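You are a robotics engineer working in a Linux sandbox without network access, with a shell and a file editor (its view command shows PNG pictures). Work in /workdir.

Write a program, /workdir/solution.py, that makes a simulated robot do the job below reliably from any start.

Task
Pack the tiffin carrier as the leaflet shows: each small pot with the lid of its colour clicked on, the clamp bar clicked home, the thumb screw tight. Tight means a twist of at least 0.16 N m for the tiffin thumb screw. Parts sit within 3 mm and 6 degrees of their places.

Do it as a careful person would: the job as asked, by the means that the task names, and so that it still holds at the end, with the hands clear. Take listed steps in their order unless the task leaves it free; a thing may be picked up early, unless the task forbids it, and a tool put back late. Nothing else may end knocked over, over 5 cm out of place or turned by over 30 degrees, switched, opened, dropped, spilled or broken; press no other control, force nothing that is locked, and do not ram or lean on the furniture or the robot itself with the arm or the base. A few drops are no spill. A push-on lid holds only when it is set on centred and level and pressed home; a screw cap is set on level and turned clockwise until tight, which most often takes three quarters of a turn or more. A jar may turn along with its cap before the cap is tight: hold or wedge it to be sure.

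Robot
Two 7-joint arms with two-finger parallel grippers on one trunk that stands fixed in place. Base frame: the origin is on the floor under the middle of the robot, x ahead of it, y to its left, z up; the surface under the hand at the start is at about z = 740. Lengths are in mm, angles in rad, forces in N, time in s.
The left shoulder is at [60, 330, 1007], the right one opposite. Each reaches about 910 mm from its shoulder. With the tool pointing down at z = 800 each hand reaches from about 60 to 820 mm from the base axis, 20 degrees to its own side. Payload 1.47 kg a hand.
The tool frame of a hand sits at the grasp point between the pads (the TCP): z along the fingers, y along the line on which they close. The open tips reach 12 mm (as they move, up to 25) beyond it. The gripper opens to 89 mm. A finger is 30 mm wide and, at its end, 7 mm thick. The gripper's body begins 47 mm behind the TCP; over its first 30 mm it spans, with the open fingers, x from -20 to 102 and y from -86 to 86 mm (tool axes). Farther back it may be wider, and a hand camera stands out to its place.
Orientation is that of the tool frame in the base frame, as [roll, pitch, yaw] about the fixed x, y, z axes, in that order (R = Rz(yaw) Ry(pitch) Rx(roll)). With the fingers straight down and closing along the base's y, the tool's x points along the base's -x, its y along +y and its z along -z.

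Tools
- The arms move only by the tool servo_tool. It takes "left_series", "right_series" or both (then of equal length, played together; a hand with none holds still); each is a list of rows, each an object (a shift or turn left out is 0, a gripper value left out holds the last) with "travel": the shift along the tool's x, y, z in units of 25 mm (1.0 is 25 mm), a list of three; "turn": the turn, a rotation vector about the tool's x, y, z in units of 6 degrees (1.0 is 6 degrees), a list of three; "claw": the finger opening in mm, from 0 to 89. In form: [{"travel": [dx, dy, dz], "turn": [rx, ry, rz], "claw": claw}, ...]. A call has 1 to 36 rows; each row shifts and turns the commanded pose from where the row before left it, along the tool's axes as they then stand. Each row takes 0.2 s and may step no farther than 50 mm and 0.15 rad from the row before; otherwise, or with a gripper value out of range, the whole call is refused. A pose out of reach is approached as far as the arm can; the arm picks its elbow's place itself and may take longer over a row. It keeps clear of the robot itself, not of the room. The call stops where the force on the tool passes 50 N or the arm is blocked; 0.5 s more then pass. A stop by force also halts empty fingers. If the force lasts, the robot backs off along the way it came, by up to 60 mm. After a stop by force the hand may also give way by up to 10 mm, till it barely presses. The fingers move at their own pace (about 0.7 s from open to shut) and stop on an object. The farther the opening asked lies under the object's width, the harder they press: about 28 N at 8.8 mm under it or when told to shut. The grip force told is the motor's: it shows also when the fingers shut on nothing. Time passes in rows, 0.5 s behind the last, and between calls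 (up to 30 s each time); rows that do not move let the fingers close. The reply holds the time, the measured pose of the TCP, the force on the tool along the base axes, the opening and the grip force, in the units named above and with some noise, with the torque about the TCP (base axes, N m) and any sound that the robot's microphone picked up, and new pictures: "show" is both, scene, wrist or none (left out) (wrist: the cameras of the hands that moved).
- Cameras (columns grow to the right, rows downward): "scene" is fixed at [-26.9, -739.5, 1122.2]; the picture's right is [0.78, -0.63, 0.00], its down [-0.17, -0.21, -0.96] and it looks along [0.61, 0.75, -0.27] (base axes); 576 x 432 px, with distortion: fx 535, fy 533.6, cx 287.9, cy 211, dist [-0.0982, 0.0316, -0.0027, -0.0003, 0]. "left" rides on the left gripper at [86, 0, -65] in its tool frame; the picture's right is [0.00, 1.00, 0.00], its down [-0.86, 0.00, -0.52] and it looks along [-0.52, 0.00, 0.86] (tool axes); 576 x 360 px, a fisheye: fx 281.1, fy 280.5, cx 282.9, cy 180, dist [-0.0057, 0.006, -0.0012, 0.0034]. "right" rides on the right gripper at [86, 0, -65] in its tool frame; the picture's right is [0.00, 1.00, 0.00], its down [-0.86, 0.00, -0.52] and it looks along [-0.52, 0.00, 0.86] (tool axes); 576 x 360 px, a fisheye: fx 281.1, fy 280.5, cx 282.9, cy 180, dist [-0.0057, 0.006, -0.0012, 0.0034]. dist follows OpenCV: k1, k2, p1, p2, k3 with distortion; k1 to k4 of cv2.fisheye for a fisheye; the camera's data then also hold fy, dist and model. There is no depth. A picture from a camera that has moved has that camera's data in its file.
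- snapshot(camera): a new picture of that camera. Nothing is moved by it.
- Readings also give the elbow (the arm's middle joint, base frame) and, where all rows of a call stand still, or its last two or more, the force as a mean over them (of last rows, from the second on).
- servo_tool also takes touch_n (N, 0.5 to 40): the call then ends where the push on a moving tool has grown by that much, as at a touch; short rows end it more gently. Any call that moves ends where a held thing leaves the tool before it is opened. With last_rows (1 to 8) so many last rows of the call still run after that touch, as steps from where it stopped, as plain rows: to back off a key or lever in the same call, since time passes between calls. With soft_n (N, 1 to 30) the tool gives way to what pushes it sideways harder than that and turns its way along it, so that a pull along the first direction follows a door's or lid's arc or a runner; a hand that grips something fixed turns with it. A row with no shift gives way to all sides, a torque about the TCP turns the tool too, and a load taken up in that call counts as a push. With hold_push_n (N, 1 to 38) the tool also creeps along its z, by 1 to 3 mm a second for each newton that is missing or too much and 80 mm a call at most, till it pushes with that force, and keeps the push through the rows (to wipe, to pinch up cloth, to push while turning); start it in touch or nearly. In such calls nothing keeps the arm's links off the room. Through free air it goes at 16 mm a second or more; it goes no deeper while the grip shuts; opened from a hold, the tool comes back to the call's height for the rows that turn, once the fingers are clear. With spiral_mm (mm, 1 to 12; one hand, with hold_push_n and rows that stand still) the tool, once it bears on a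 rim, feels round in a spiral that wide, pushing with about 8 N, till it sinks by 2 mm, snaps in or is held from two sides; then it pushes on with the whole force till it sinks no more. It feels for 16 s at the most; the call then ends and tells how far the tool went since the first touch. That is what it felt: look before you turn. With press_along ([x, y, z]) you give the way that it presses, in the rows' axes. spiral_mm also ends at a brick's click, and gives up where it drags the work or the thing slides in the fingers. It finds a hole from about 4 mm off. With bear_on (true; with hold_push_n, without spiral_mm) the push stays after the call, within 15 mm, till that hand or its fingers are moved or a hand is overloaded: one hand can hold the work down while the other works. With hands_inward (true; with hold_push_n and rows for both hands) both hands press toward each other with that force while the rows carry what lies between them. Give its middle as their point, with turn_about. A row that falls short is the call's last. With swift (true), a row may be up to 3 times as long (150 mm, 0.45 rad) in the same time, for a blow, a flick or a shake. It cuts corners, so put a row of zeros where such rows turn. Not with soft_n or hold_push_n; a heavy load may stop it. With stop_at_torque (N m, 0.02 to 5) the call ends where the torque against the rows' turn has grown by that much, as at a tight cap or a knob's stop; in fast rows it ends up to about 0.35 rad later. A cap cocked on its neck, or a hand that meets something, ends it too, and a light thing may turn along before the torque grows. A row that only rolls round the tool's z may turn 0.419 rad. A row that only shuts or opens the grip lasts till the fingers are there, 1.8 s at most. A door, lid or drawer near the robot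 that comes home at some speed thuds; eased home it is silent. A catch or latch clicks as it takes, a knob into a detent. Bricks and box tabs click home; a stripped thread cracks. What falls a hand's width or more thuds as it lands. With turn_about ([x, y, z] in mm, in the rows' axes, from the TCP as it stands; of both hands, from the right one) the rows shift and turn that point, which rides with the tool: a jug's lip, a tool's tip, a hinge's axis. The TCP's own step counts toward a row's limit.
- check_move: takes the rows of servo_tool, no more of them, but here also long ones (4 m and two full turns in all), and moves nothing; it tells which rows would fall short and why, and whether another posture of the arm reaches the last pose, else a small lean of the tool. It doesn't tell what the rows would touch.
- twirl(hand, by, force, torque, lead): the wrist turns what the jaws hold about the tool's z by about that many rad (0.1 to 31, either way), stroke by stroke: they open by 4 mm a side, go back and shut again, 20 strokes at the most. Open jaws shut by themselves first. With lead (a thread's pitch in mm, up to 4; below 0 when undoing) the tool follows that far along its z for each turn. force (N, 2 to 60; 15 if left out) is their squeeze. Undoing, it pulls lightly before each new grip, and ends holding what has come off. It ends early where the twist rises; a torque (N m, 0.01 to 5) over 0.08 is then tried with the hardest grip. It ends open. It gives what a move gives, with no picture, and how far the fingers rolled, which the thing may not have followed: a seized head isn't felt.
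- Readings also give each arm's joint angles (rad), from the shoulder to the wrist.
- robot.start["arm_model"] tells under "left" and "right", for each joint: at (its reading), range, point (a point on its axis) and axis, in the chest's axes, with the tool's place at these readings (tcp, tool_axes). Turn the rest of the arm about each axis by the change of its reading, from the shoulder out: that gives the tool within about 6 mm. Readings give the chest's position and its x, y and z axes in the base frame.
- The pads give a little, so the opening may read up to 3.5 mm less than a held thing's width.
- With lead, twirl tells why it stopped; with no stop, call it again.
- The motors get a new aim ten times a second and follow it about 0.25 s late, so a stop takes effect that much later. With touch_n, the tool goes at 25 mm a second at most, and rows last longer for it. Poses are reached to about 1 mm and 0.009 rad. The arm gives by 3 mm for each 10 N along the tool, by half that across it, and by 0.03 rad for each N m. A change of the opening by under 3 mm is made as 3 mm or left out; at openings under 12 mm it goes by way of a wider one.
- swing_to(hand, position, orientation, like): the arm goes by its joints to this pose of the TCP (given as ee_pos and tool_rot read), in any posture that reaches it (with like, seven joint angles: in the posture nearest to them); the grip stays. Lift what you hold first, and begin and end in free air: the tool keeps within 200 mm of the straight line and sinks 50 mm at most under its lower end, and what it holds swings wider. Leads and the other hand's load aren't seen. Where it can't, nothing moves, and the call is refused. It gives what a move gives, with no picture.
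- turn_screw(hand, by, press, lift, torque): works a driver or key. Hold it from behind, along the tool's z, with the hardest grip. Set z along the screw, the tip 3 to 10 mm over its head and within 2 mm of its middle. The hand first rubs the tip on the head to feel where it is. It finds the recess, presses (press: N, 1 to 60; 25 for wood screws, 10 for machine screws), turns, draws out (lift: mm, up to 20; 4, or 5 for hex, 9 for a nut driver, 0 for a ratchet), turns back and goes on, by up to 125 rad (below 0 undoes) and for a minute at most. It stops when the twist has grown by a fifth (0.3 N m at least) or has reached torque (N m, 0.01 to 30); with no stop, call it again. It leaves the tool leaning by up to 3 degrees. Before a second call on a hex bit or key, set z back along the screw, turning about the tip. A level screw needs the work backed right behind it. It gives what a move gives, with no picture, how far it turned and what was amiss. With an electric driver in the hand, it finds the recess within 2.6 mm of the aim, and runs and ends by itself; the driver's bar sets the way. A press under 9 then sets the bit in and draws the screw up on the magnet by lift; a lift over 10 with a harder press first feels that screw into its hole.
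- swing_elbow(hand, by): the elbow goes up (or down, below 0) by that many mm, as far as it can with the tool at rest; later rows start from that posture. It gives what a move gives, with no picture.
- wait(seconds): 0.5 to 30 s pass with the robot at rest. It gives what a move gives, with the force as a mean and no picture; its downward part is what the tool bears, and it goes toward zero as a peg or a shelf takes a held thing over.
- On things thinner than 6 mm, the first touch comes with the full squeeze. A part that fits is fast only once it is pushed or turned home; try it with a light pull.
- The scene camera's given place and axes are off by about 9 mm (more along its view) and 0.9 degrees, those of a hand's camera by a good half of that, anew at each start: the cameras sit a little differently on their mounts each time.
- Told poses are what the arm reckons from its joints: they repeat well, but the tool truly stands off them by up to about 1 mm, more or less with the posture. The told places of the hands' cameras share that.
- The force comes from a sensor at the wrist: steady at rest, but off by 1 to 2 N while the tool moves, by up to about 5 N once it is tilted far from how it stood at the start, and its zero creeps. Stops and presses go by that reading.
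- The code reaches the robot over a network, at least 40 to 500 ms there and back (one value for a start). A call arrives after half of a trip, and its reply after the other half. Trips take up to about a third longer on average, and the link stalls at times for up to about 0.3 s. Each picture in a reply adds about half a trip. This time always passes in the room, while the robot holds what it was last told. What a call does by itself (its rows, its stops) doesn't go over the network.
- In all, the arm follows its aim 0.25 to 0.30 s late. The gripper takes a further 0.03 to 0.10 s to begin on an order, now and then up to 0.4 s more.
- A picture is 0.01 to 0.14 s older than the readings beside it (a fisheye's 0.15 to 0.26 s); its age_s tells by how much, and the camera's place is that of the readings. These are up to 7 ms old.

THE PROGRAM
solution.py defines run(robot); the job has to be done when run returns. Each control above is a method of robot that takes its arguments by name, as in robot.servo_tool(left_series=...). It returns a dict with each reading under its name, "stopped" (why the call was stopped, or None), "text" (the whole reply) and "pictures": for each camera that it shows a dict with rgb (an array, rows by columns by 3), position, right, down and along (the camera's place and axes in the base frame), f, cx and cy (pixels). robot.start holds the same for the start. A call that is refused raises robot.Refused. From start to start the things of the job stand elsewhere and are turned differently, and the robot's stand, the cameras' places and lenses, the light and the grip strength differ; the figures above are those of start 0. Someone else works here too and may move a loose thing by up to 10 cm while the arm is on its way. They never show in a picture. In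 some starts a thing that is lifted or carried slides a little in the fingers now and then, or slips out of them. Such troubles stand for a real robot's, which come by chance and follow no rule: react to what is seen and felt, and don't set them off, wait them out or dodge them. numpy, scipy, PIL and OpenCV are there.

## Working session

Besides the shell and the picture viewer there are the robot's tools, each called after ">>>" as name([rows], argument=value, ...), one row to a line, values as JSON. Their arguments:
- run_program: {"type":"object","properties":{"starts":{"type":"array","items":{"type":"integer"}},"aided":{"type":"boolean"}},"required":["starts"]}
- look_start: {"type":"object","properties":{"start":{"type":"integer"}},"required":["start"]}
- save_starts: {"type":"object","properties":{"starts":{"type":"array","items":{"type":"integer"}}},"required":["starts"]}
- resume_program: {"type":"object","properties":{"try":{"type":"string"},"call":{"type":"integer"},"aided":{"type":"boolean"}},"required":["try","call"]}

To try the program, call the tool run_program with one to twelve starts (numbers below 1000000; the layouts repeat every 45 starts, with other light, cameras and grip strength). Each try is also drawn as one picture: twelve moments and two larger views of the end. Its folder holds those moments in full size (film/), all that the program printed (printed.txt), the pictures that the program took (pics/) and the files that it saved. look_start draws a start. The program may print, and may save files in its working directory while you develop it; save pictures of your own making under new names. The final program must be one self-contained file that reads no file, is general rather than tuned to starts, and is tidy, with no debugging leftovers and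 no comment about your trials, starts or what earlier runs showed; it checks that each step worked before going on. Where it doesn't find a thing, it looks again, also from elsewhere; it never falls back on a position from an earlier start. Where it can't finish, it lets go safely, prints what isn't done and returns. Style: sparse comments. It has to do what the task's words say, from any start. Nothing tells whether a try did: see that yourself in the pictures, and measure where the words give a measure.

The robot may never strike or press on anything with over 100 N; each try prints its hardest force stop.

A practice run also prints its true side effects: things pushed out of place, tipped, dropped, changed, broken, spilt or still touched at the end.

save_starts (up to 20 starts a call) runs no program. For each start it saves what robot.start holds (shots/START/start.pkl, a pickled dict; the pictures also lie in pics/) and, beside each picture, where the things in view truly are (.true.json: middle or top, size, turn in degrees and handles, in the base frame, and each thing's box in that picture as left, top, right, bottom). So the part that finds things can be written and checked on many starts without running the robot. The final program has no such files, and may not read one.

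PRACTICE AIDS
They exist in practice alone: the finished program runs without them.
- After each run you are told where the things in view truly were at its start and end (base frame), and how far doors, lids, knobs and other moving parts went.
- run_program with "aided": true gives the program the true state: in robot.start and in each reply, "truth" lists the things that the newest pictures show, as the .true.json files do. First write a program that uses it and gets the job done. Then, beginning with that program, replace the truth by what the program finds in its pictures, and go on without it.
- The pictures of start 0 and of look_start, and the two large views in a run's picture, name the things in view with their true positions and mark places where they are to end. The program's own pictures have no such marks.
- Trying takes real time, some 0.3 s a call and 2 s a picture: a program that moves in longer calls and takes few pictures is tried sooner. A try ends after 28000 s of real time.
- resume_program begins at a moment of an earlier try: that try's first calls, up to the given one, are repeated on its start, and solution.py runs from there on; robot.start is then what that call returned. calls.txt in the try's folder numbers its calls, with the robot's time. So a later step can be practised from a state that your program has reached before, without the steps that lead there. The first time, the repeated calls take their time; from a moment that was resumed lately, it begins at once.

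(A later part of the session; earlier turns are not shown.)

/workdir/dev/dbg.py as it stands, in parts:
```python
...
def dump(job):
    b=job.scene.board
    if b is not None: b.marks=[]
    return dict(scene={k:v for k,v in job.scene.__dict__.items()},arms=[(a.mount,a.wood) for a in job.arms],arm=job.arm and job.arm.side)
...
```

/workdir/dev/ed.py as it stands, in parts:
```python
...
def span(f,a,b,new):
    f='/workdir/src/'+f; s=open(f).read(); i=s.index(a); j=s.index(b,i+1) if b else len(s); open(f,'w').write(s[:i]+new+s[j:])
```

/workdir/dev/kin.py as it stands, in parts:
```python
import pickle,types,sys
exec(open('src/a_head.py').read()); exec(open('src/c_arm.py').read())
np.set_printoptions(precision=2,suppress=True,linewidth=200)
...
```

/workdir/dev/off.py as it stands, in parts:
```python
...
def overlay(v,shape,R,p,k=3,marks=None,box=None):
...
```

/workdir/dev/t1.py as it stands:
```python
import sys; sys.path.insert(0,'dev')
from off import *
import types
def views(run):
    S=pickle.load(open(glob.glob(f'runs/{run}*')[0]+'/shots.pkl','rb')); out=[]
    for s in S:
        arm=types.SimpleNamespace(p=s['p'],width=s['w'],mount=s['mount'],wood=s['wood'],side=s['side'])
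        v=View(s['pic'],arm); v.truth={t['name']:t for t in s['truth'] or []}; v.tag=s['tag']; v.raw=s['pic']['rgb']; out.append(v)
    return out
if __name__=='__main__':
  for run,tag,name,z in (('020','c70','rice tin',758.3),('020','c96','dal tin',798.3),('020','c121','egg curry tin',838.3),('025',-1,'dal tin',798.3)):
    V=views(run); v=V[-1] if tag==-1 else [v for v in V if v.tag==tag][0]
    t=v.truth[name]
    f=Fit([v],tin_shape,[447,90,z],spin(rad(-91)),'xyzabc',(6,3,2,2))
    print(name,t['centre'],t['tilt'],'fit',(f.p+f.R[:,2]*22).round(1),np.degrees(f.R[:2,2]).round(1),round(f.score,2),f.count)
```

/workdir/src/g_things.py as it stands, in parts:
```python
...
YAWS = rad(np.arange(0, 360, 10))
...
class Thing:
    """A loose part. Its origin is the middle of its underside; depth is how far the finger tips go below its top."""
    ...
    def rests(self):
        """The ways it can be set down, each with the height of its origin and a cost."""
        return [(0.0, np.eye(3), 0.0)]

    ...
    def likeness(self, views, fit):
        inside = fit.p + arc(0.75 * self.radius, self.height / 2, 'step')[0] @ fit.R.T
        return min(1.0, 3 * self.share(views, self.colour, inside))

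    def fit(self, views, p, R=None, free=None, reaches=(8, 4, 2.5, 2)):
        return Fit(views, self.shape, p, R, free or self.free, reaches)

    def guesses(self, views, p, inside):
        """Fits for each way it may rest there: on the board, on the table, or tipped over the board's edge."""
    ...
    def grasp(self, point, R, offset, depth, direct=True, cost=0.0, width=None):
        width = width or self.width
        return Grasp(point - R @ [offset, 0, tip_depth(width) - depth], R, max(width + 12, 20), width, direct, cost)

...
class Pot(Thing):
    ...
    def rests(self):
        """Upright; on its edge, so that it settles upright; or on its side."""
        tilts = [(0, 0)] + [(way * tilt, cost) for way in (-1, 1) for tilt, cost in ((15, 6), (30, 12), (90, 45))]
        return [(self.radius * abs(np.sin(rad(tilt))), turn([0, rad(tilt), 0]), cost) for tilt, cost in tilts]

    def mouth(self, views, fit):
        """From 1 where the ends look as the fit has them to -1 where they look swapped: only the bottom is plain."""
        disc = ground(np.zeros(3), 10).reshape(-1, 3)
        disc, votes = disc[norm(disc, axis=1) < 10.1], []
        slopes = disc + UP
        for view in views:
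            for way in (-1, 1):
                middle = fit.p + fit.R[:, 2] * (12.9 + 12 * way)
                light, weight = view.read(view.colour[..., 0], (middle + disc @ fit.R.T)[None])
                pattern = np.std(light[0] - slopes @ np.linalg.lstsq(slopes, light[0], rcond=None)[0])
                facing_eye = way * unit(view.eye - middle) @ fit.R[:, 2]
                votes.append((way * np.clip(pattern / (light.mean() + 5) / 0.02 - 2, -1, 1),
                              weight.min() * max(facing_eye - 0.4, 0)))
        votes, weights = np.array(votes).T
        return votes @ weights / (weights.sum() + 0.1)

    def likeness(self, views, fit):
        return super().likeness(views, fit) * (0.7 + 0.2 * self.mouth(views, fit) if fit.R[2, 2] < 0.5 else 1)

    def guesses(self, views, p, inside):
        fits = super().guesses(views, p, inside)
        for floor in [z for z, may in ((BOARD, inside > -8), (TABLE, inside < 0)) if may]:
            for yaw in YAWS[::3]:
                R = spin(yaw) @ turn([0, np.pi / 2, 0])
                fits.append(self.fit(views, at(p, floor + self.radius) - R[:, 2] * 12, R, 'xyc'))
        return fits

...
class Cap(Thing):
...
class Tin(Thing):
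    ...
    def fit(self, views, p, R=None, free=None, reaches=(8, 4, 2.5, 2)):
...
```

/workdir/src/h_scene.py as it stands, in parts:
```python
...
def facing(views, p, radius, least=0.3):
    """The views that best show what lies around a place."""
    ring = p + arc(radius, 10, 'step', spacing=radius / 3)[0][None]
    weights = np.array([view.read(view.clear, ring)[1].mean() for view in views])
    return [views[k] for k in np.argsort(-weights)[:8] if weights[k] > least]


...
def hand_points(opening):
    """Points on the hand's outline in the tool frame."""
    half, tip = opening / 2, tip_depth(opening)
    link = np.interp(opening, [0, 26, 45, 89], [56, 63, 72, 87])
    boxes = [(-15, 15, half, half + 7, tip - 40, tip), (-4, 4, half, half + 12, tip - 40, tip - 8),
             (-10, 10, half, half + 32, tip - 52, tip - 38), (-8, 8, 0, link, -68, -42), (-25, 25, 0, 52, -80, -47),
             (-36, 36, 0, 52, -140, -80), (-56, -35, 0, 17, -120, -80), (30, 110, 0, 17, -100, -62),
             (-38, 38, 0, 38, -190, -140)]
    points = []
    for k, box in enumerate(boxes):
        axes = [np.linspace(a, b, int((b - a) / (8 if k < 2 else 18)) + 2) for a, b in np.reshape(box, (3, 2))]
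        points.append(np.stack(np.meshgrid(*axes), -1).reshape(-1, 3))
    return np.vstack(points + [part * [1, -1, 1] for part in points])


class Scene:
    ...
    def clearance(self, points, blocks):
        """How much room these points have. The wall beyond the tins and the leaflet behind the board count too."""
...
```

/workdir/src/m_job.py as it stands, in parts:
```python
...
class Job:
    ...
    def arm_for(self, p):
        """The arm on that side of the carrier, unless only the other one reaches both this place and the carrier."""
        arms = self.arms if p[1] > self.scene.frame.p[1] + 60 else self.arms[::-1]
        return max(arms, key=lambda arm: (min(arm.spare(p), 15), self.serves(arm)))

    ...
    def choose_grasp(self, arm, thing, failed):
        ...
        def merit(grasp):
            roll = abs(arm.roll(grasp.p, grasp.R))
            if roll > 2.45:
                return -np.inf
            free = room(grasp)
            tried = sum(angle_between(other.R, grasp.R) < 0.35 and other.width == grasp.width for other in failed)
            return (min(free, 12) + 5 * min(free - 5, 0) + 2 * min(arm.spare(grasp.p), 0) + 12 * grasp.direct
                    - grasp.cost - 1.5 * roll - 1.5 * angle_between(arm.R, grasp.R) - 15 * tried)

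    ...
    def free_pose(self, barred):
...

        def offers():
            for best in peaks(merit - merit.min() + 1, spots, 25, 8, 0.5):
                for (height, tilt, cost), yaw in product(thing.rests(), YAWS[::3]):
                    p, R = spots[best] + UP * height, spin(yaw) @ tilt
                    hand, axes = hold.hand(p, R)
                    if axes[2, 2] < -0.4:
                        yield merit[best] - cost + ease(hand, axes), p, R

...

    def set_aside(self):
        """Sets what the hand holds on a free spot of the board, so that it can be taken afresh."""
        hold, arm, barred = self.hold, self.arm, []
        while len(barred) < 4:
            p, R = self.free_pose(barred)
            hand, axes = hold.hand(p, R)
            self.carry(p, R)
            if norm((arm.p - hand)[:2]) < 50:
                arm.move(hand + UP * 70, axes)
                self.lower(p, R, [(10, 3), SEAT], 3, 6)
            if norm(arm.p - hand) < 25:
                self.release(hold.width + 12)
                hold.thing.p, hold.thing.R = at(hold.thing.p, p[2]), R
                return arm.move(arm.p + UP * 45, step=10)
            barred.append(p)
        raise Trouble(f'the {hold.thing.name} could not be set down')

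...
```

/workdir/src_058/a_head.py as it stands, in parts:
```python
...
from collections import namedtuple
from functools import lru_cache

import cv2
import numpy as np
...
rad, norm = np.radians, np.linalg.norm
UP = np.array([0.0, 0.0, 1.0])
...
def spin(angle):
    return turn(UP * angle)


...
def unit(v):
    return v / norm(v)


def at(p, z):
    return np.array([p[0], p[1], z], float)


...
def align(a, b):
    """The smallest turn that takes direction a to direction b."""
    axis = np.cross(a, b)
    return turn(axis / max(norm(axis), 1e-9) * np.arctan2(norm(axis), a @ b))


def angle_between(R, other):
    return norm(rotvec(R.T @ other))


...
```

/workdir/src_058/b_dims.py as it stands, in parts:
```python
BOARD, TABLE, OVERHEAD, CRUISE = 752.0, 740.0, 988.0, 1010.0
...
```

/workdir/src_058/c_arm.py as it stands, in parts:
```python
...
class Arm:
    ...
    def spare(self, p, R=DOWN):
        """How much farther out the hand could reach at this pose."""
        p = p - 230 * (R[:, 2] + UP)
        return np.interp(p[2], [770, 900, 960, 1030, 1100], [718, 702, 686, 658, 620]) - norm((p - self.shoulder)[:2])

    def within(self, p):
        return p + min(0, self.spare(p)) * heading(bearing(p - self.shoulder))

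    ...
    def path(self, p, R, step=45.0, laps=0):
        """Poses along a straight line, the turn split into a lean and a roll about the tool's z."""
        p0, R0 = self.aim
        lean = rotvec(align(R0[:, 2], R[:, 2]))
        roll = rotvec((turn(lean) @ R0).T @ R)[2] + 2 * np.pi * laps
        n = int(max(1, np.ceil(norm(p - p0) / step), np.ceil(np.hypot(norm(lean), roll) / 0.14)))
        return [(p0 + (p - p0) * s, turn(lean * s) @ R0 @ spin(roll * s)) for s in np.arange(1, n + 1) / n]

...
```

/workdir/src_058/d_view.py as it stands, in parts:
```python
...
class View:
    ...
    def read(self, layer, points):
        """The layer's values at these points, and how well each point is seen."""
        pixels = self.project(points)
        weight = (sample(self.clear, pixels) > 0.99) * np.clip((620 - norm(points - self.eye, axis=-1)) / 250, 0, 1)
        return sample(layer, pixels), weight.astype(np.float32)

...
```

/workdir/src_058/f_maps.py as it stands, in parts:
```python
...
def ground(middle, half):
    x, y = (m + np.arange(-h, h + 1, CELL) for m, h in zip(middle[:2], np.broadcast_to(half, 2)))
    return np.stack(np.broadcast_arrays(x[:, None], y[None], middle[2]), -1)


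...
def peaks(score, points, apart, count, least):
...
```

```bash
cd /workdir; python3 - <<'E'
import sys; sys.path.insert(0,'dev'); from ed import *
span('m_job.py','''        def offers():''','''    def set_aside(''','''        def offer(best, rest, yaw):
            height, tilt, cost = rest
            p, R = spots[best] + UP * height, spin(yaw) @ tilt
            hand, axes = hold.hand(p, R)
            room = scene.clearance(hand + hand_points(round(hold.width) + 12) @ axes.T, blocks)
            roll, next_roll = (abs(each.roll(hand, axes)) for each in (arm, self.arm_for(p)))
            return (merit[best] - cost + min(room, 10) + 5 * min(room - 4, 0) - arm.cramped(hand, axes)
                    + min(arm.spare(at(hand, CRUISE), axes), 0) / 4 - 30 * max(roll - 2.3, 0)
                    - 3 * abs(next_roll - np.pi / 2) - 20 * axes[2, 2]), p, R

        choices = product(peaks(merit - merit.min() + 1, spots, 25, 8, 1), thing.rests(), YAWS[::3])
        return max((offer(*choice) for choice in choices), key=lambda offer: offer[0])[1:]

''')
sub('a_head.py','from functools import lru_cache\n','from functools import lru_cache\nfrom itertools import product\n')
sub('c_arm.py','''    def within(self, p):''','''    def cramped(self, p, R):
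        """By how much the wrist would be too near to the trunk."""
        return max(200 - (p - 230 * R[:, 2])[0], 0)

    def within(self, p):''')
sub('m_job.py','''            return (min(free, 12) + 5 * min(free - 5, 0) + 2 * min(arm.spare(grasp.p), 0) + 12 * grasp.direct
                    - grasp.cost - 1.5 * roll - 1.5 * angle_between(arm.R, grasp.R) - 15 * tried)''','''            return (min(free, 12) + 5 * min(free - 5, 0) + 12 * grasp.direct - grasp.cost - 15 * tried
                    + 2 * min(arm.spare(grasp.p, grasp.R), 0) - arm.cramped(grasp.p, grasp.R)
                    - 1.5 * roll - 1.5 * angle_between(arm.R, grasp.R))''')
sub('m_job.py','''                hold.thing.p, hold.thing.R = at(hold.thing.p, p[2]), R
''','''                z, R = (BOARD, align(R[:, 2], UP) @ R) if R[2, 2] > 0.5 else (p[2], R)
                hold.thing.p, hold.thing.R = at(hold.thing.p, z), R
''')
sub('h_scene.py','''             (-38, 38, 0, 38, -190, -140)]''','''             (-38, 38, 0, 38, -190, -140), (-45, 45, 0, 45, -290, -220)]''')
E
python3 dev/mk.py 7; awk 'length>120' src/*.py
```

```text
(no output)
```

>>> run_program(starts=[28], aided=true)

```text
start 28: the program ran to its end; ended at 560 s after 254 calls; force stops 0; side effects: none; picture: runs/059_start28/film.png
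truly, at the start (base frame, mm): rice tin middle [535.0, 215.0, 774.0], turned -90.0 degrees; dal tin middle [554.0, 402.0, 774.0], turned -55.0 degrees; egg curry tin middle [334.0, 394.0, 774.0], turned -77.0 degrees; divided tin middle [370.0, 215.0, 774.0], turned -90.0 degrees; chutney pot middle [253.0, -245.0, 757.0], turned 81.0 degrees; laddoo middle [385.0, -120.0, 768.0], turned 50.0 degrees; pickle pot middle [454.0, -387.0, 764.0], turned -94.0 degrees; laddoo middle [349.0, -33.0, 768.0], turned -54.0 degrees; tiffin lid middle [627.0, -292.0, 763.0], turned -97.0 degrees; chutney pot lid middle [292.0, 49.0, 758.0], turned 111.0 degrees; pickle pot lid middle [303.0, -131.0, 758.0], turned -12.0 degrees; tiffin clamp bar middle [535.0, -305.0, 770.0], turned -90.0 degrees; tiffin thumb screw middle [463.0, -208.0, 767.0], turned 13.0 degrees; tiffin frame middle [500.0, 40.0, 856.0], turned -90.0 degrees; tiffin parts board middle [450.0, 40.0, 757.0], turned -90.0 degrees; tiffin leaflet middle [810.0, 108.0, 873.0], turned -75.0 degrees
truly, at the end (base frame, mm): rice tin middle [500.0, 39.0, 780.0], turned 90.0 degrees; dal tin middle [499.0, 39.0, 820.0], turned -91.0 degrees; egg curry tin middle [499.0, 39.0, 860.0], turned 90.0 degrees; divided tin middle [499.0, 40.0, 900.0], turned -92.0 degrees; chutney pot middle [532.0, 39.0, 895.0], turned 109.0 degrees; laddoo middle [385.0, -120.0, 768.0], turned 50.0 degrees; pickle pot middle [466.0, 40.0, 895.0], turned -86.0 degrees; laddoo middle [349.0, -33.0, 768.0], turned -54.0 degrees; tiffin lid middle [628.0, -292.0, 763.0], turned -97.0 degrees; chutney pot lid middle [292.0, 49.0, 758.0], turned 111.0 degrees; pickle pot lid middle [303.0, -131.0, 758.0], turned -12.0 degrees; tiffin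 clamp bar middle [535.0, -305.0, 770.0], turned -90.0 degrees; tiffin thumb screw middle [463.0, -208.0, 767.0], turned 13.0 degrees
  !! set_aside
  !! set_aside
steps done 7 calls 254 shots 62 790s
```

```bash
cd /workdir; awk '/STEP 6/,/DONE 6/' runs/059_start28/log.txt | grep -v "      fit" | cut -c1-190 | head -120; grep -n "found chutney" runs/059_start28/log.txt
```

```text
STEP 6 the chutney pot in its compartment
     grasp chutney pot [ 250.4 -244.4  774.6] yaw 170 lean 0 False 34.0 room 15.1
  c187 r servo n8  p [ 250.9 -245.4 1010. ] yaw 170 lean 0 F [ 0.   0.7 -0.4] T-0.01 w 45.6 0.1 q7 0.4 E-157,-359,1209  
  c188 r servo n1 {'show': 'wrist'} p [ 251.3 -245.3 1010.3] yaw 170 lean 0 F [-0.1  0.6 -0.5] T0.00 w 45.6 0.0 q7 0.4 E-155,-358,1210  
  shot 51
    take chutney pot [ 266.  -246.7  757. ] err [1.2 0.4 0. ] dyaw 0.0 tilt 90/90 sc 0.53 n 123
     grasp chutney pot [ 251.2 -244.1  774.6] yaw 170 lean 0 False 34.0 room 14.3
  c189 r servo n4  p [ 251.4 -244.9  870.1] yaw 170 lean 0 F [ 0.3  1.  -0.2] T0.00 w 45.6 0.0 q7 0.4 E-140,-360,1225  
  c190 r servo n1 {'show': 'wrist'} p [ 251.8 -245.6  870.3] yaw 170 lean 0 F [-0.3  0.6 -0.1] T0.00 w 45.6 0.0 q7 0.4 E-141,-361,1224  
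  shot 52
    take chutney pot [ 265.7 -246.5  757. ] err [0.9 0.5 0. ] dyaw 0.0 tilt 90/90 sc 0.53 n 246
     grasp chutney pot [ 250.9 -244.   774.6] yaw 170 lean 0 False 34.0 room 14.5
  c191 r servo n2  p [ 250.8 -245.3  812.7] yaw 170 lean 0 F [ 0.   0.4 -0.3] T0.00 w 45.6 0.1 q7 0.4 E-97,-353,1259  
  c192 r servo n1 {'show': 'wrist'} p [ 251.2 -245.   812.9] yaw 170 lean 0 F [ 0.2  0.6 -0.4] T0.00 w 45.6 0.0 q7 0.4 E-97,-353,1259  
  shot 53
    take chutney pot [ 265.4 -246.5  757. ] err [0.5 0.6 0. ] dyaw 0.0 tilt 90/90 sc 0.55 n 369
     grasp chutney pot [ 250.6 -243.9  774.6] yaw 170 lean 0 False 34.0 room 14.9
  c193 r servo n3 {'touch_n': 8} p [ 250.7 -244.5  798.7] yaw 170 lean 0 F [ 0.1  0.3 -0.3] T0.00 w 45.6 0.0 q7 0.4 E-78,-348,1269  
  c194 r servo n9 {'touch_n': 5} p [ 251.5 -244.1  774.3] yaw 170 lean 0 F [ 0.2  0.5 -0.3] T0.01 w 45.6 0.1 q7 0.4 E-37,-339,1288  
  c195 r servo n1  p [ 251.5 -244.1  774.4] yaw 170 lean 0 F [0.  0.9 0. ] T0.01 w 45.6 0.0 q7 0.4 E-37,-339,1288  
  c196 r servo n1  p [ 250.3 -244.1  774.3] yaw 170 lean 0 F [ 0.   0.6 -0.5] T0.00 w 45.6 0.1 q7 0.4 E-38,-339,1287  
  c197 r servo n1  p [ 250.4 -244.1  774.4] yaw 170 lean 0 F [ 0.   0.4 -0.4] T0.01 w 33.2 18.6 q7 0.4 E-39,-339,1288  
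  c198 r servo n6  p [ 296.9 -244.7  830.4] yaw 170 lean 0 F [ 0.   0.4 -0.8] T0.00 w 33.2 18.0 q7 0.4 E-52,-333,1282  
    lifted chutney pot by [46.5 -0.7 56. ] inward [77.   0.1]
  !! set_aside
  c199 r servo n7  p [ 296.6 -244.5 1024.1] yaw 170 lean 0 F [ 0.2  0.4 -0.7] T0.00 w 33.2 18.5 q7 0.4 E-118,-342,1245  
  c200 r servo n7  p [ 322.5 -200.7 1024.7] yaw 120 lean 0 F [-0.1  0.1 -0.3] T0.00 w 33.2 17.9 q7 1.2 E-95,-290,1258  
  c201 r servo n4  p [ 323.1 -201.   857.2] yaw 120 lean 0 F [ 0.1  0.6 -0.8] T0.00 w 33.2 18.1 q7 1.2 E-45,-290,1283  
  c202 r servo n21 {'touch_n': 4.5} p [ 323.6 -200.8  795.1] yaw 120 lean 0 F [ 0.1  0.6 -0.6] T0.01 w 33.2 18.2 q7 1.2 E22,-291,1300  
  c203 r servo n23 {'touch_n': 3} p [ 323.7 -200.9  786.6] yaw 120 lean 0 F [ 0.2  0.8 -0.7] T0.00 w 33.2 18.5 q7 1.3 E35,-291,1301 stopped in row 17 (right hand): the force on the tool chan
    lower True want [ 330.4 -214.5  769. ] got [ 331.4 -214.   769.2]
  c204 r servo n1  p [ 322.8 -200.8  786.4] yaw 120 lean 0 F [ 0.1  0.4 -0.4] T0.00 w 45.2 0.0 q7 1.3 E33,-291,1301  
  c205 r servo n5  p [ 322.6 -200.8  831.2] yaw 120 lean 0 F [-0.3  0.5 -0.2] T0.00 w 45.2 0.1 q7 1.2 E-22,-290,1290  
     grasp chutney pot [ 318.7 -192.1  786.8] yaw -60 lean -30 False 34.0 room 14.3
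  c206 r servo n6  p [ 323.1 -200.4 1010.2] yaw 120 lean 0 F [-0.2  0.3 -0.1] T0.00 w 45.2 0.0 q7 1.2 E-93,-293,1259  
  c207 r servo n23  p [ 318.8 -192.8 1009.8] yaw -60 lean 0 F [ 0.1  0.5 -0.5] T0.01 w 45.2 0.1 q7 -1.5 E-42,-421,1271  
  c208 r servo n1 {'show': 'wrist'} p [ 318.8 -192.7 1009.9] yaw -60 lean 0 F [ 0.   0.4 -0.4] T0.01 w 45.2 0.0 q7 -1.5 E-42,-421,1271  
  shot 54
    take chutney pot [ 331.1 -214.5  769. ] err [ 0.1 -1.1  0. ] dyaw 0.0 tilt 90/90 sc 0.57 n 123
     grasp chutney pot [ 318.4 -192.6  786.8] yaw -60 lean -30 False 34.0 room 14.3
  c209 r servo n4  p [ 317.9 -193.1  882.3] yaw -60 lean 30 F [0.2 1.  0. ] T-0.04 w 45.2 0.2 q7 -1.0 E0,-355,1297  
  c210 r servo n1 {'show': 'wrist'} p [ 317.8 -192.2  882.4] yaw -60 lean 30 F [ 0.3  0.7 -0.1] T-0.04 w 45.2 0.1 q7 -1.0 E0,-355,1297  
  shot 55
    take chutney pot [ 331.3 -214.   769. ] err [ 0.3 -0.6  0. ] dyaw 0.0 tilt 90/90 sc 0.64 n 246
     grasp chutney pot [ 318.6 -192.1  786.8] yaw -60 lean -30 False 34.0 room 14.3
  c211 r servo n2  p [ 318.3 -192.4  825. ] yaw -60 lean 30 F [ 0.2  1.  -0.5] T-0.04 w 45.2 0.0 q7 -0.8 E40,-326,1304  
  c212 r servo n1 {'show': 'wrist'} p [ 318.2 -192.5  824.9] yaw -60 lean 30 F [ 0.3  0.9 -0.1] T-0.04 w 45.2 0.1 q7 -0.8 E40,-326,1304  
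  shot 56
    take chutney pot [ 331.3 -214.   769. ] err [ 0.3 -0.6  0. ] dyaw 0.0 tilt 90/90 sc 0.62 n 246
     grasp chutney pot [ 318.7 -192.1  786.8] yaw -60 lean -30 False 34.0 room 14.3
  c213 r servo n3 {'touch_n': 8} p [ 318.6 -192.5  810.5] yaw -60 lean 30 F [ 0.4  0.9 -0.3] T-0.05 w 45.2 0.1 q7 -0.8 E54,-318,1303  
  c214 r servo n8 {'touch_n': 5} p [ 318.5 -192.2  786.9] yaw -60 lean 30 F [ 0.4  0.7 -0.2] T-0.04 w 45.2 0.1 q7 -0.7 E80,-303,1303  
  c215 r servo n1  p [ 318.4 -192.3  787.1] yaw -60 lean 30 F [ 0.2  0.8 -0.3] T-0.03 w 45.2 0.1 q7 -0.7 E80,-303,1303  
  c216 r servo n1  p [ 318.4 -192.4  787.2] yaw -60 lean 30 F [ 0.5  1.  -0.2] T-0.06 w 45.2 0.0 q7 -0.7 E78,-304,1303  
  c217 r servo n1  p [ 318.4 -192.5  787.2] yaw -60 lean 30 F [ 0.3  0.8 -0.4] T-0.05 w 33.2 18.2 q7 -0.7 E78,-304,1303  
  c218 r servo n5  p [ 329.  -192.5  842.2] yaw -60 lean 30 F [ 0.4  0.4 -0.8] T-0.03 w 33.2 18.2 q7 -0.9 E34,-331,1303  
    lifted chutney pot by [10.2 -0.2 54.9] inward [11.1  0. ]
  !! set_aside
  c219 r servo n8  p [ 328.6 -192.3 1059.8] yaw -60 lean 30 F [ 0.6  0.5 -0.6] T-0.06 w 33.2 18.5 q7 -1.3 E-39,-383,1282  
  c220 r servo n23  p [ 335.1 -198.4 1059.8] yaw 120 lean 0 F [ 0.2  0.2 -0.7] T0.01 w 33.2 18.3 q7 1.2 E-79,-291,1267  
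  c221 r servo n6  p [ 341.  -205.6 1059.4] yaw 120 lean 45 F [ 0.6  0.6 -0.6] T-0.08 w 33.2 18.0 q7 1.5 E-131,-241,1217  
  c222 r servo n2  p [ 340.3 -204.5 1022.7] yaw 120 lean 45 F [ 0.3  0.6 -0.6] T-0.04 w 33.2 18.1 q7 1.6 E-131,-240,1217  
  c223 r servo n4  p [ 340.9 -205.   854.7] yaw 120 lean 45 F [ 0.4  0.9 -0.7] T-0.07 w 33.2 19.0 q7 1.9 E-81,-199,1234  
  c224 r servo n20 {'touch_n': 4.5} p [ 340.8 -205.2  796.1] yaw 120 lean 45 F [ 0.3  0.3 -0.6] T-0.03 w 33.2 18.4 q7 2.0 E-52,-163,1226  
  c225 r servo n25 {'touch_n': 3} p [ 341.2 -205.5  784.4] yaw 120 lean 45 F [ 0.4  0.7 -0.1] T-0.05 w 33.2 18.3 q7 2.0 E-47,-153,1222 stopped in row 19 (right hand): the force on the tool c
    lower True want [ 346.4 -214.5  756.4] got [ 346.8 -215.   755.4]
  c226 r servo n1  p [ 341.1 -205.5  784.4] yaw 120 lean 45 F [ 0.7  1.  -0.2] T-0.11 w 45.6 0.0 q7 2.0 E-47,-153,1222  
  c227 r servo n5  p [ 340.5 -205.4  829.4] yaw 120 lean 45 F [ 0.3  0.5 -0.5] T-0.05 w 45.6 0.1 q7 1.9 E-69,-184,1232  
     grasp chutney pot [ 341.2 -217.1  791.1] yaw -160 lean 0 True 34.0 room 22.9
  c228 r servo n7  p [ 339.9 -204.7 1010.4] yaw 120 lean 45 F [ 0.7  0.7 -0.4] T-0.08 w 45.6 0.0 q7 1.6 E-130,-242,1218  
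  c229 r servo n12  p [ 341.3 -216.4 1009.4] yaw -160 lean 0 F [-0.2  0.6 -0.2] T0.01 w 45.6 0.0 q7 -0.0 E-61,-352,1277  
  c230 r servo n1 {'show': 'wrist'} p [ 341.4 -216.5 1009.4] yaw -160 lean 0 F [ 0.   0.4 -0.4] T0.01 w 45.6 0.0 q7 -0.0 E-61,-352,1277  
  shot 57
    take chutney pot [ 347.3 -215.7  752. ] err [0.3 0.3 0. ] dyaw 0.0 tilt 0/0 sc 0.75 n 122
     grasp chutney pot [ 341.7 -217.8  791.1] yaw -160 lean 0 True 34.0 room 22.9
  c231 r servo n3  p [ 341.9 -218.1  885.6] yaw -160 lean 1 F [-0.1  0.2 -0.3] T0.00 w 45.6 0.0 q7 -0.0 E-25,-341,1291  
  c232 r servo n1 {'show': 'wrist'} p [ 342.1 -218.   886. ] yaw -160 lean 0 F [-0.2  0.4 -0.3] T0.00 w 45.6 0.1 q7 -0.0 E-25,-341,1291  
  shot 58
    take chutney pot [ 347.1 -216.   752. ] err [ 0.1 -0.   0. ] dyaw 0.0 tilt 0/0 sc 0.77 n 244
     grasp chutney pot [ 341.5 -218.1  791.1] yaw -160 lean 0 True 34.0 room 22.9
  c233 r servo n2  p [ 341.6 -217.9  829.1] yaw -160 lean 0 F [ 0.   0.  -0.4] T0.01 w 45.6 0.1 q7 -0.0 E17,-331,1301  
  c234 r servo n1 {'show': 'wrist'} p [ 341.3 -217.9  829.1] yaw -160 lean 0 F [-0.1  0.2 -0.2] T0.01 w 45.6 0.1 q7 -0.0 E15,-332,1301  
  shot 59
    take chutney pot [ 346.9 -216.1  752. ] err [-0.1 -0.1  0. ] dyaw 0.0 tilt 0/0 sc 0.81 n 245
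     grasp chutney pot [ 341.3 -218.2  791.1] yaw -160 lean 0 True 34.0 room 22.9
  c235 r servo n3 {'touch_n': 8} p [ 341.8 -218.   814.5] yaw -160 lean 0 F [-0.2  0.3 -0.3] T0.01 w 45.6 0.1 q7 -0.0 E30,-328,1303  
  c236 r servo n8 {'touch_n': 5} p [ 341.8 -218.4  791.4] yaw -160 lean 0 F [-0.1  0.4 -0.2] T0.01 w 45.6 0.0 q7 -0.0 E54,-322,1304  
  c237 r servo n1  p [ 341.7 -218.2  791.2] yaw -160 lean 0 F [-0.1  0.3 -0.4] T0.01 w 45.6 0.0 q7 -0.0 E55,-322,1305  
  c238 r servo n1  p [ 341.3 -218.2  791.2] yaw -160 lean 0 F [ 0.1  0.4 -0.3] T0.01 w 45.6 0.1 q7 -0.0 E55,-322,1305  
  c239 r servo n1  p [ 341.5 -218.1  791.2] yaw -160 lean 0 F [-0.1  0.4 -0.1] T0.01 w 45.6 0.0 q7 -0.0 E56,-321,1305  
  c240 r servo n1  p [ 341.4 -218.1  791.2] yaw -160 lean 0 F [-0.1  0.6 -0.2] T0.01 w 34.0 15.8 q7 -0.0 E56,-321,1305  
  c241 r servo n5  p [ 340.8 -218.3  845.8] yaw -160 lean 0 F [ 0.   0.7 -0.5] T0.00 w 34.0 16.4 q7 -0.0 E0,-335,1298  
    lifted chutney pot by [-0.6 -0.2 54.6] inward [0. 0.]
  c242 r servo n7  p [ 340.3 -217.7 1027.8] yaw -160 lean 0 F [ 0.   0.3 -0.7] T0.01 w 34.0 16.4 q7 -0.0 E-64,-353,1277  
  c243 r servo n11  p [ 526.1   39.3 1027.2] yaw 178 lean 0 F [-0.4  0.5  0.3] T0.01 w 34.0 16.1 q7 0.8 E210,-245,1250  
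  c244 r servo n1 {'show': 'wrist'} p [ 526.2   39.4 1028.3] yaw 178 lean 0 F [ 0.   0.3 -0.6] T0.01 w 34.0 16.4 q7 0.8 E210,-245,1250  
  shot 60
    hold chutney pot [ 5.9 -0.1 39.2] ax [-0.2  0.1] [531.9  39.3 989.1] err [-0.1  0.3  0.1] dyaw 0.0 tilt 0/0
    carrier True divided tin [499.3  40.3 878.3] err [0.3 0.3 0.8] dyaw 0.2 tilt 0/0
  c245 r servo n20 {'touch_n': 3.5} p [526.1  39.6 970.1] yaw 178 lean 0 F [-0.1  0.4 -0.3] T0.01 w 34.0 16.2 q7 0.8 E212,-247,1248  
  c246 r servo n22 {'touch_n': 3.0} p [526.2  39.6 926. ] yaw 178 lean 0 F [-0.1  0.4 -0.5] T0.01 w 34.0 16.1 q7 0.8 E219,-244,1243  
  c247 r servo n16 {'touch_n': 2.0} p [526.1  39.6 922.1] yaw 178 lean 0 F [-0.1  0.2  0.1] T0.00 w 34.0 16.3 q7 0.8 E219,-244,1243 stopped in row 8 (right hand): the force on the tool chang
    lower True want [532.3  39.3 883.3] got [531.8  39.5 882.9]
  c248 r servo n1  p [526.1  39.6 922.1] yaw 178 lean 0 F [ 0.   0.5 -0.3] T0.01 w 38.8 0.0 q7 0.8 E219,-244,1243  
  c249 r servo n7  p [526.   38.8 995.5] yaw 178 lean 0 F [ 0.   0.5 -0.5] T0.00 w 38.8 0.0 q7 0.8 E210,-247,1250  
  c250 r servo n2  p [459.5  39.3 993.8] yaw 180 lean 0 F [ 0.1  0.4 -0.7] T0.00 w 70.0 0.0 q7 0.8 E162,-264,1278  
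  c251 r servo n1 {'show': 'wrist'} p [459.5  39.5 994.8] yaw 180 lean 0 F [-0.2  0.4 -0.5] T0.00 w 70.0 0.1 q7 0.8 E162,-264,1278  
  shot 61
    carrier True divided tin [499.   40.5 878.3] err [-0.   0.5  0.8] dyaw 0.2 tilt 0/0
    take chutney pot [531.8  39.7 883.3] err [-0.2  0.7  0.3] dyaw 0.0 tilt 0/0 sc 0.53 n 84
    compartment True [-0.2  0.2  0. ] [531.8  39.7 883.3] err [-0.2  0.7  0.3] dyaw 0.0 tilt 0/0
DONE 6 call 251 171s [531.8  39.7 883.3] err [-0.2  0.7  0.3] dyaw 0.0 tilt 0/0
91:    found chutney pot [ 265.2 -246.9  757. ] err [0.4 0.1 0. ] dyaw 0.0 tilt 90/90
93:    found chutney pot lid [292.3  49.2 752. ] err [ 0.3  0.2 -0.2] dyaw 0.0 tilt 0/0
```

View /workdir/runs/059_start28/film.png

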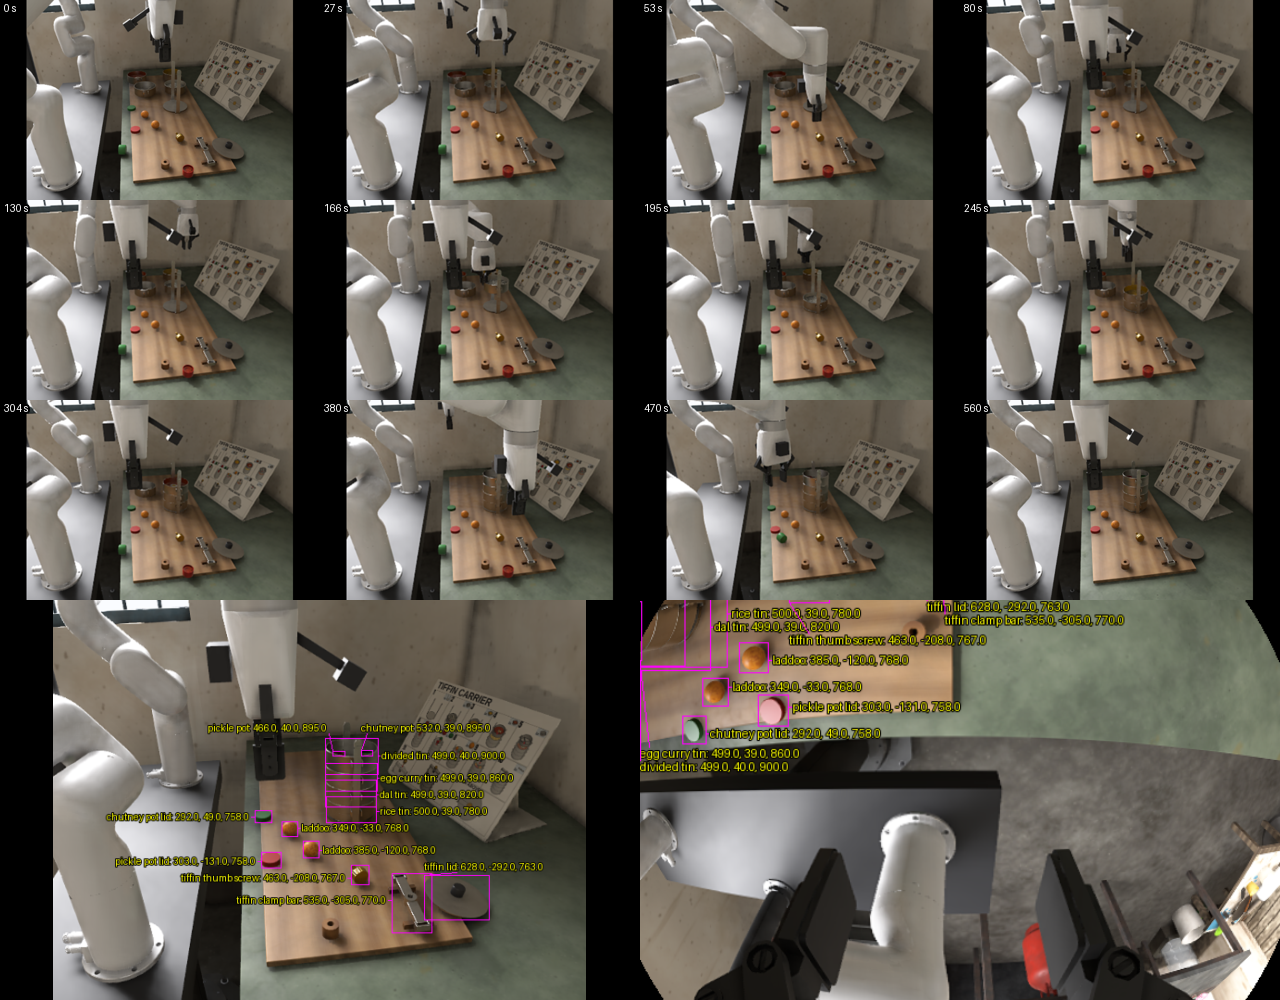

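```bash
cd /workdir; cat > dev/t28.py <<'E'
from t1 import *
from PIL import Image
V=views('059_start28'); print(len(V))
pot=Pot('chutney pot','green')
def pat(view,fit,way):
    disc = ground(np.zeros(3), 10).reshape(-1, 3); disc=disc[norm(disc, axis=1) < 10.1]; slopes=disc+UP
    middle = fit.p + fit.R[:, 2] * (12.9 + 12 * way)
    light, weight = view.read(view.colour[..., 0], (middle + disc @ fit.R.T)[None])
    return np.std(light[0] - slopes @ np.linalg.lstsq(slopes, light[0], rcond=None)[0])/(light.mean()+5), light.mean(), way * unit(view.eye - middle) @ fit.R[:, 2]
tiles=[]
for k in range(51,57):
    v=V[k]; c=np.array(v.truth['chutney pot']['centre'])
    fits=pot.guesses([v],at(c,752),10 if c[0]>300 else -30)
    rows=[(f.score*pot.likeness([v],f),f.score,(f.p+f.R[:,2]*12).round(1),f.R[:,2].round(2),round(pot.mouth([v],f),2),f) for f in fits]
    rows.sort(key=lambda r:-r[0]); print(k,c)
    for r in rows[:1]+[r for r in rows if r[3]@rows[0][3]<-0.8][:1]+[r for r in rows if r[3][2]>.5][:1]:
        f=r[-1]; way=1 if (v.eye-f.p)@f.R[:,2]>0 else -1
        print('   %.2f %.2f'%r[:2],*r[2:5],np.round(pat(v,f,way),3))
    f=rows[0][-1]
    tiles.append(np.clip(overlay(v,pot_shape,f.R,f.p,k=4,box=300)*1.5,0,255).astype(np.uint8))
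Image.fromarray(np.vstack([np.hstack(tiles[:3]),np.hstack(tiles[3:6])])).save('dev/a.png')
E
timeout 300 python3 dev/t28.py
```

```text
62
51 [ 253. -245.  757.]
   0.54 0.77 [ 254.2 -244.6  757. ] [-0.98  0.18  0.  ] 0.0 [ 0.04 69.98  0.21]
   0.46 0.66 [ 251.4 -244.2  757. ] [ 0.99 -0.15  0.  ] 0.0 [ 0.05 71.61  0.21]
   0.43 0.43 [ 254.7 -244.7  752. ] [0. 0. 1.] 0.85 [  0.07 143.     0.97]
52 [ 253. -245.  757.]
   0.49 0.70 [ 253.8 -244.4  757. ] [-0.99  0.17  0.  ] 0.0 [ 0.02 62.82  0.36]
   0.43 0.62 [ 251.7 -244.1  757. ] [ 0.99 -0.16  0.  ] 0.0 [ 0.02 63.27  0.37]
   0.31 0.31 [ 251.7 -244.5  752. ] [0. 0. 1.] 0.83 [  0.14 177.23   0.9 ]
53 [ 253. -245.  757.]
   0.60 0.81 [ 253.4 -244.4  757. ] [-0.99  0.17  0.  ] 0.23 [ 0.03 54.26  0.5 ]
   0.35 0.55 [ 251.4 -244.1  757. ] [ 0.99 -0.16  0.  ] -0.28 [ 0.03 54.53  0.51]
   0.31 0.31 [ 248.6 -243.6  752. ] [0. 0. 1.] 0.8 [  0.22 155.15   0.79]
54 [ 325. -203.  769.]
   0.60 0.86 [ 325.2 -204.   769. ] [-0.52  0.85  0.  ] 0.0 [ 0.11 61.97  0.26]
   0.48 0.69 [ 324.2 -202.2  769. ] [ 0.5  -0.86  0.  ] 0.0 [ 0.11 62.13  0.26]
   0.47 0.47 [ 324.  -202.2  764. ] [0. 0. 1.] 0.68 [ 0.06 95.53  0.95]
55 [ 325. -203.  769.]
   0.64 0.76 [ 325.4 -203.4  769. ] [-0.51  0.86  0.  ] 0.69 [ 0.08 91.15  0.62]
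   0.37 0.66 [ 324.3 -201.8  769. ] [ 0.49 -0.87  0.  ] -0.69 [ 0.08 91.    0.62]
   0.39 0.39 [ 327.  -206.3  764. ] [0. 0. 1.] -0.12 [  0.04 141.39   0.71]
56 [ 325. -203.  769.]
   0.60 0.70 [ 325.4 -203.8  769. ] [-0.51  0.86  0.  ] 0.81 [ 0.09 90.5   0.83]
   0.50 0.94 [ 324.4 -202.   769. ] [ 0.51 -0.86  0.  ] -0.81 [ 0.09 90.22  0.83]
   0.37 0.37 [ 326.9 -206.6  764. ] [0. 0. 1.] 0.36 [  0.09 124.71   0.46]
```

View /workdir/dev/a.png

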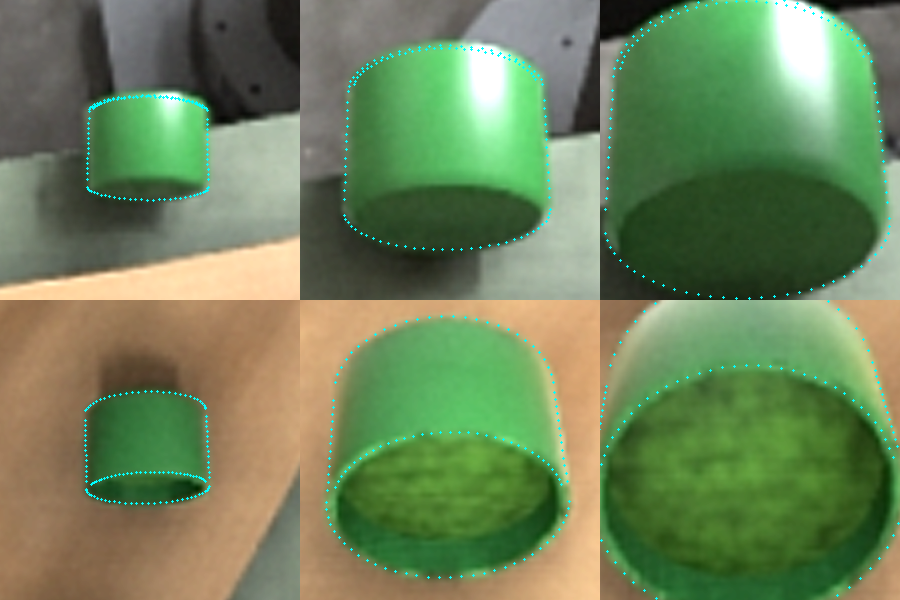

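```bash
cd /workdir; cat > dev/t29.py <<'E'
from t1 import *
import os
rows=[]
for run in sorted(glob.glob('runs/05[234]_*'))[::2]:
    if not os.path.exists(run+'/shots.pkl'): continue
    V=views(run.split('/')[1])
    for v in V[16:]:
        if not v.arm.mount.any(): continue
        for name,col in (('chutney pot','green'),('pickle pot','red'),('chutney pot lid','green'),('pickle pot lid','red')):
            t=v.truth.get(name)
            if not t or t['centre'][2]>770 or t['tilt']>3: continue
            c=np.array(t['centre']); floor=round(t['foot_top_z'][0]); floor=752 if floor>746 else 740
            if not facing([v],at(c,floor),17,0.65) or np.random.rand()<0.6: continue
            pot=Pot(name,col); ins=30 if floor==752 else -30
            fits=pot.guesses([v],at(c,floor),ins)
            up=fits[0].score*pot.likeness([v],fits[0])
            if 'lid' in name:
                cap=Cap(name,col); f=cap.fit([v],at(c,floor)); up=f.score*cap.likeness([v],f)
            ly=max(fits[1:],key=lambda f:f.score*pot.likeness([v],f))
            rows.append((run[5:],v.tag,name,round(up,2),round(ly.score*Thing.likeness(pot,[v],ly),2),round(pot.mouth([v],ly),2),int(norm(v.eye-c))))
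pickle.dump(rows,open('dev/t29.pkl','wb'))
for kind in ('pot','lid'):
    R=[r for r in rows if r[2].endswith(kind)]
    print(kind,len(R),'own',np.percentile([r[3] for r in R],[1,10,50]),'lying raw',np.percentile([r[4] for r in R],[50,90,99,100]))
    for r in sorted(R,key=lambda r:r[3]-r[4])[:8]: print('  ',r)
E
timeout 550 python3 dev/t29.py
```

```text
pot 110 own [0.   0.54 0.74] lying raw [0.51 0.63 0.67 0.7 ]
   ('052_start105', 'c179', 'chutney pot', np.float64(0.16), np.float64(0.33), np.float64(0.0), 373)
   ('052_start92', 'c94', 'chutney pot', np.float64(0.47), np.float64(0.48), np.float64(0.58), 378)
   ('052_start98', 'c193', 'chutney pot', np.float64(0.0), np.float64(0.01), np.float64(0.15), 355)
   ('052_start98', 'c142', 'chutney pot', np.float64(0.0), np.float64(0.0), np.float64(0.18), 355)
   ('052_start92', 'c51', 'chutney pot', np.float64(0.56), np.float64(0.55), np.float64(0.0), 437)
   ('052_start92', 'c140', 'chutney pot', np.float64(0.46), np.float64(0.45), np.float64(0.58), 378)
   ('052_start98', 'c71', 'chutney pot', np.float64(0.05), np.float64(0.03), np.float64(-0.16), 354)
   ('052_start92', 'c71', 'pickle pot', np.float64(0.49), np.float64(0.46), np.float64(0.68), 417)
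lid 205 own [0.   0.18 0.87] lying raw [0.38 0.54 0.63 0.66]
   ('053_start106', 'c196', 'pickle pot lid', np.float64(0.0), np.float64(0.28), np.float64(0.0), 314)
   ('052_start92', 'c227', 'chutney pot lid', np.float64(0.12), np.float64(0.33), np.float64(0.0), 359)
   ('052_start92', 'c164', 'chutney pot lid', np.float64(0.12), np.float64(0.3), np.float64(0.0), 359)
   ('053_start111', 'c189', 'chutney pot lid', np.float64(0.0), np.float64(0.11), np.float64(0.0), 391)
   ('054_start106', 'c120', 'pickle pot lid', np.float64(0.3), np.float64(0.4), np.float64(0.0), 344)
   ('052_start95', 'c151', 'pickle pot lid', np.float64(0.0), np.float64(0.08), np.float64(0.0), 366)
   ('053_start111', 'c210', 'chutney pot lid', np.float64(0.11), np.float64(0.19), np.float64(0.14), 424)
   ('052_start98', 'c142', 'chutney pot lid', np.float64(0.18), np.float64(0.25), np.float64(0.01), 360)
```

```bash
cd /workdir; python3 - <<'E'
import sys; sys.path.insert(0,'dev'); from ed import *
sub('g_things.py',"(light.mean() + 5) / 0.02 - 2","(light.mean() + 5) / 0.025 - 2")
sub('g_things.py',"(0.7 + 0.2 * self.mouth(views, fit) if","(0.7 + 0.25 * self.mouth(views, fit) if")
E
awk 'length>120' src/*.py; python3 dev/mk.py
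```

```text
(no output)
```

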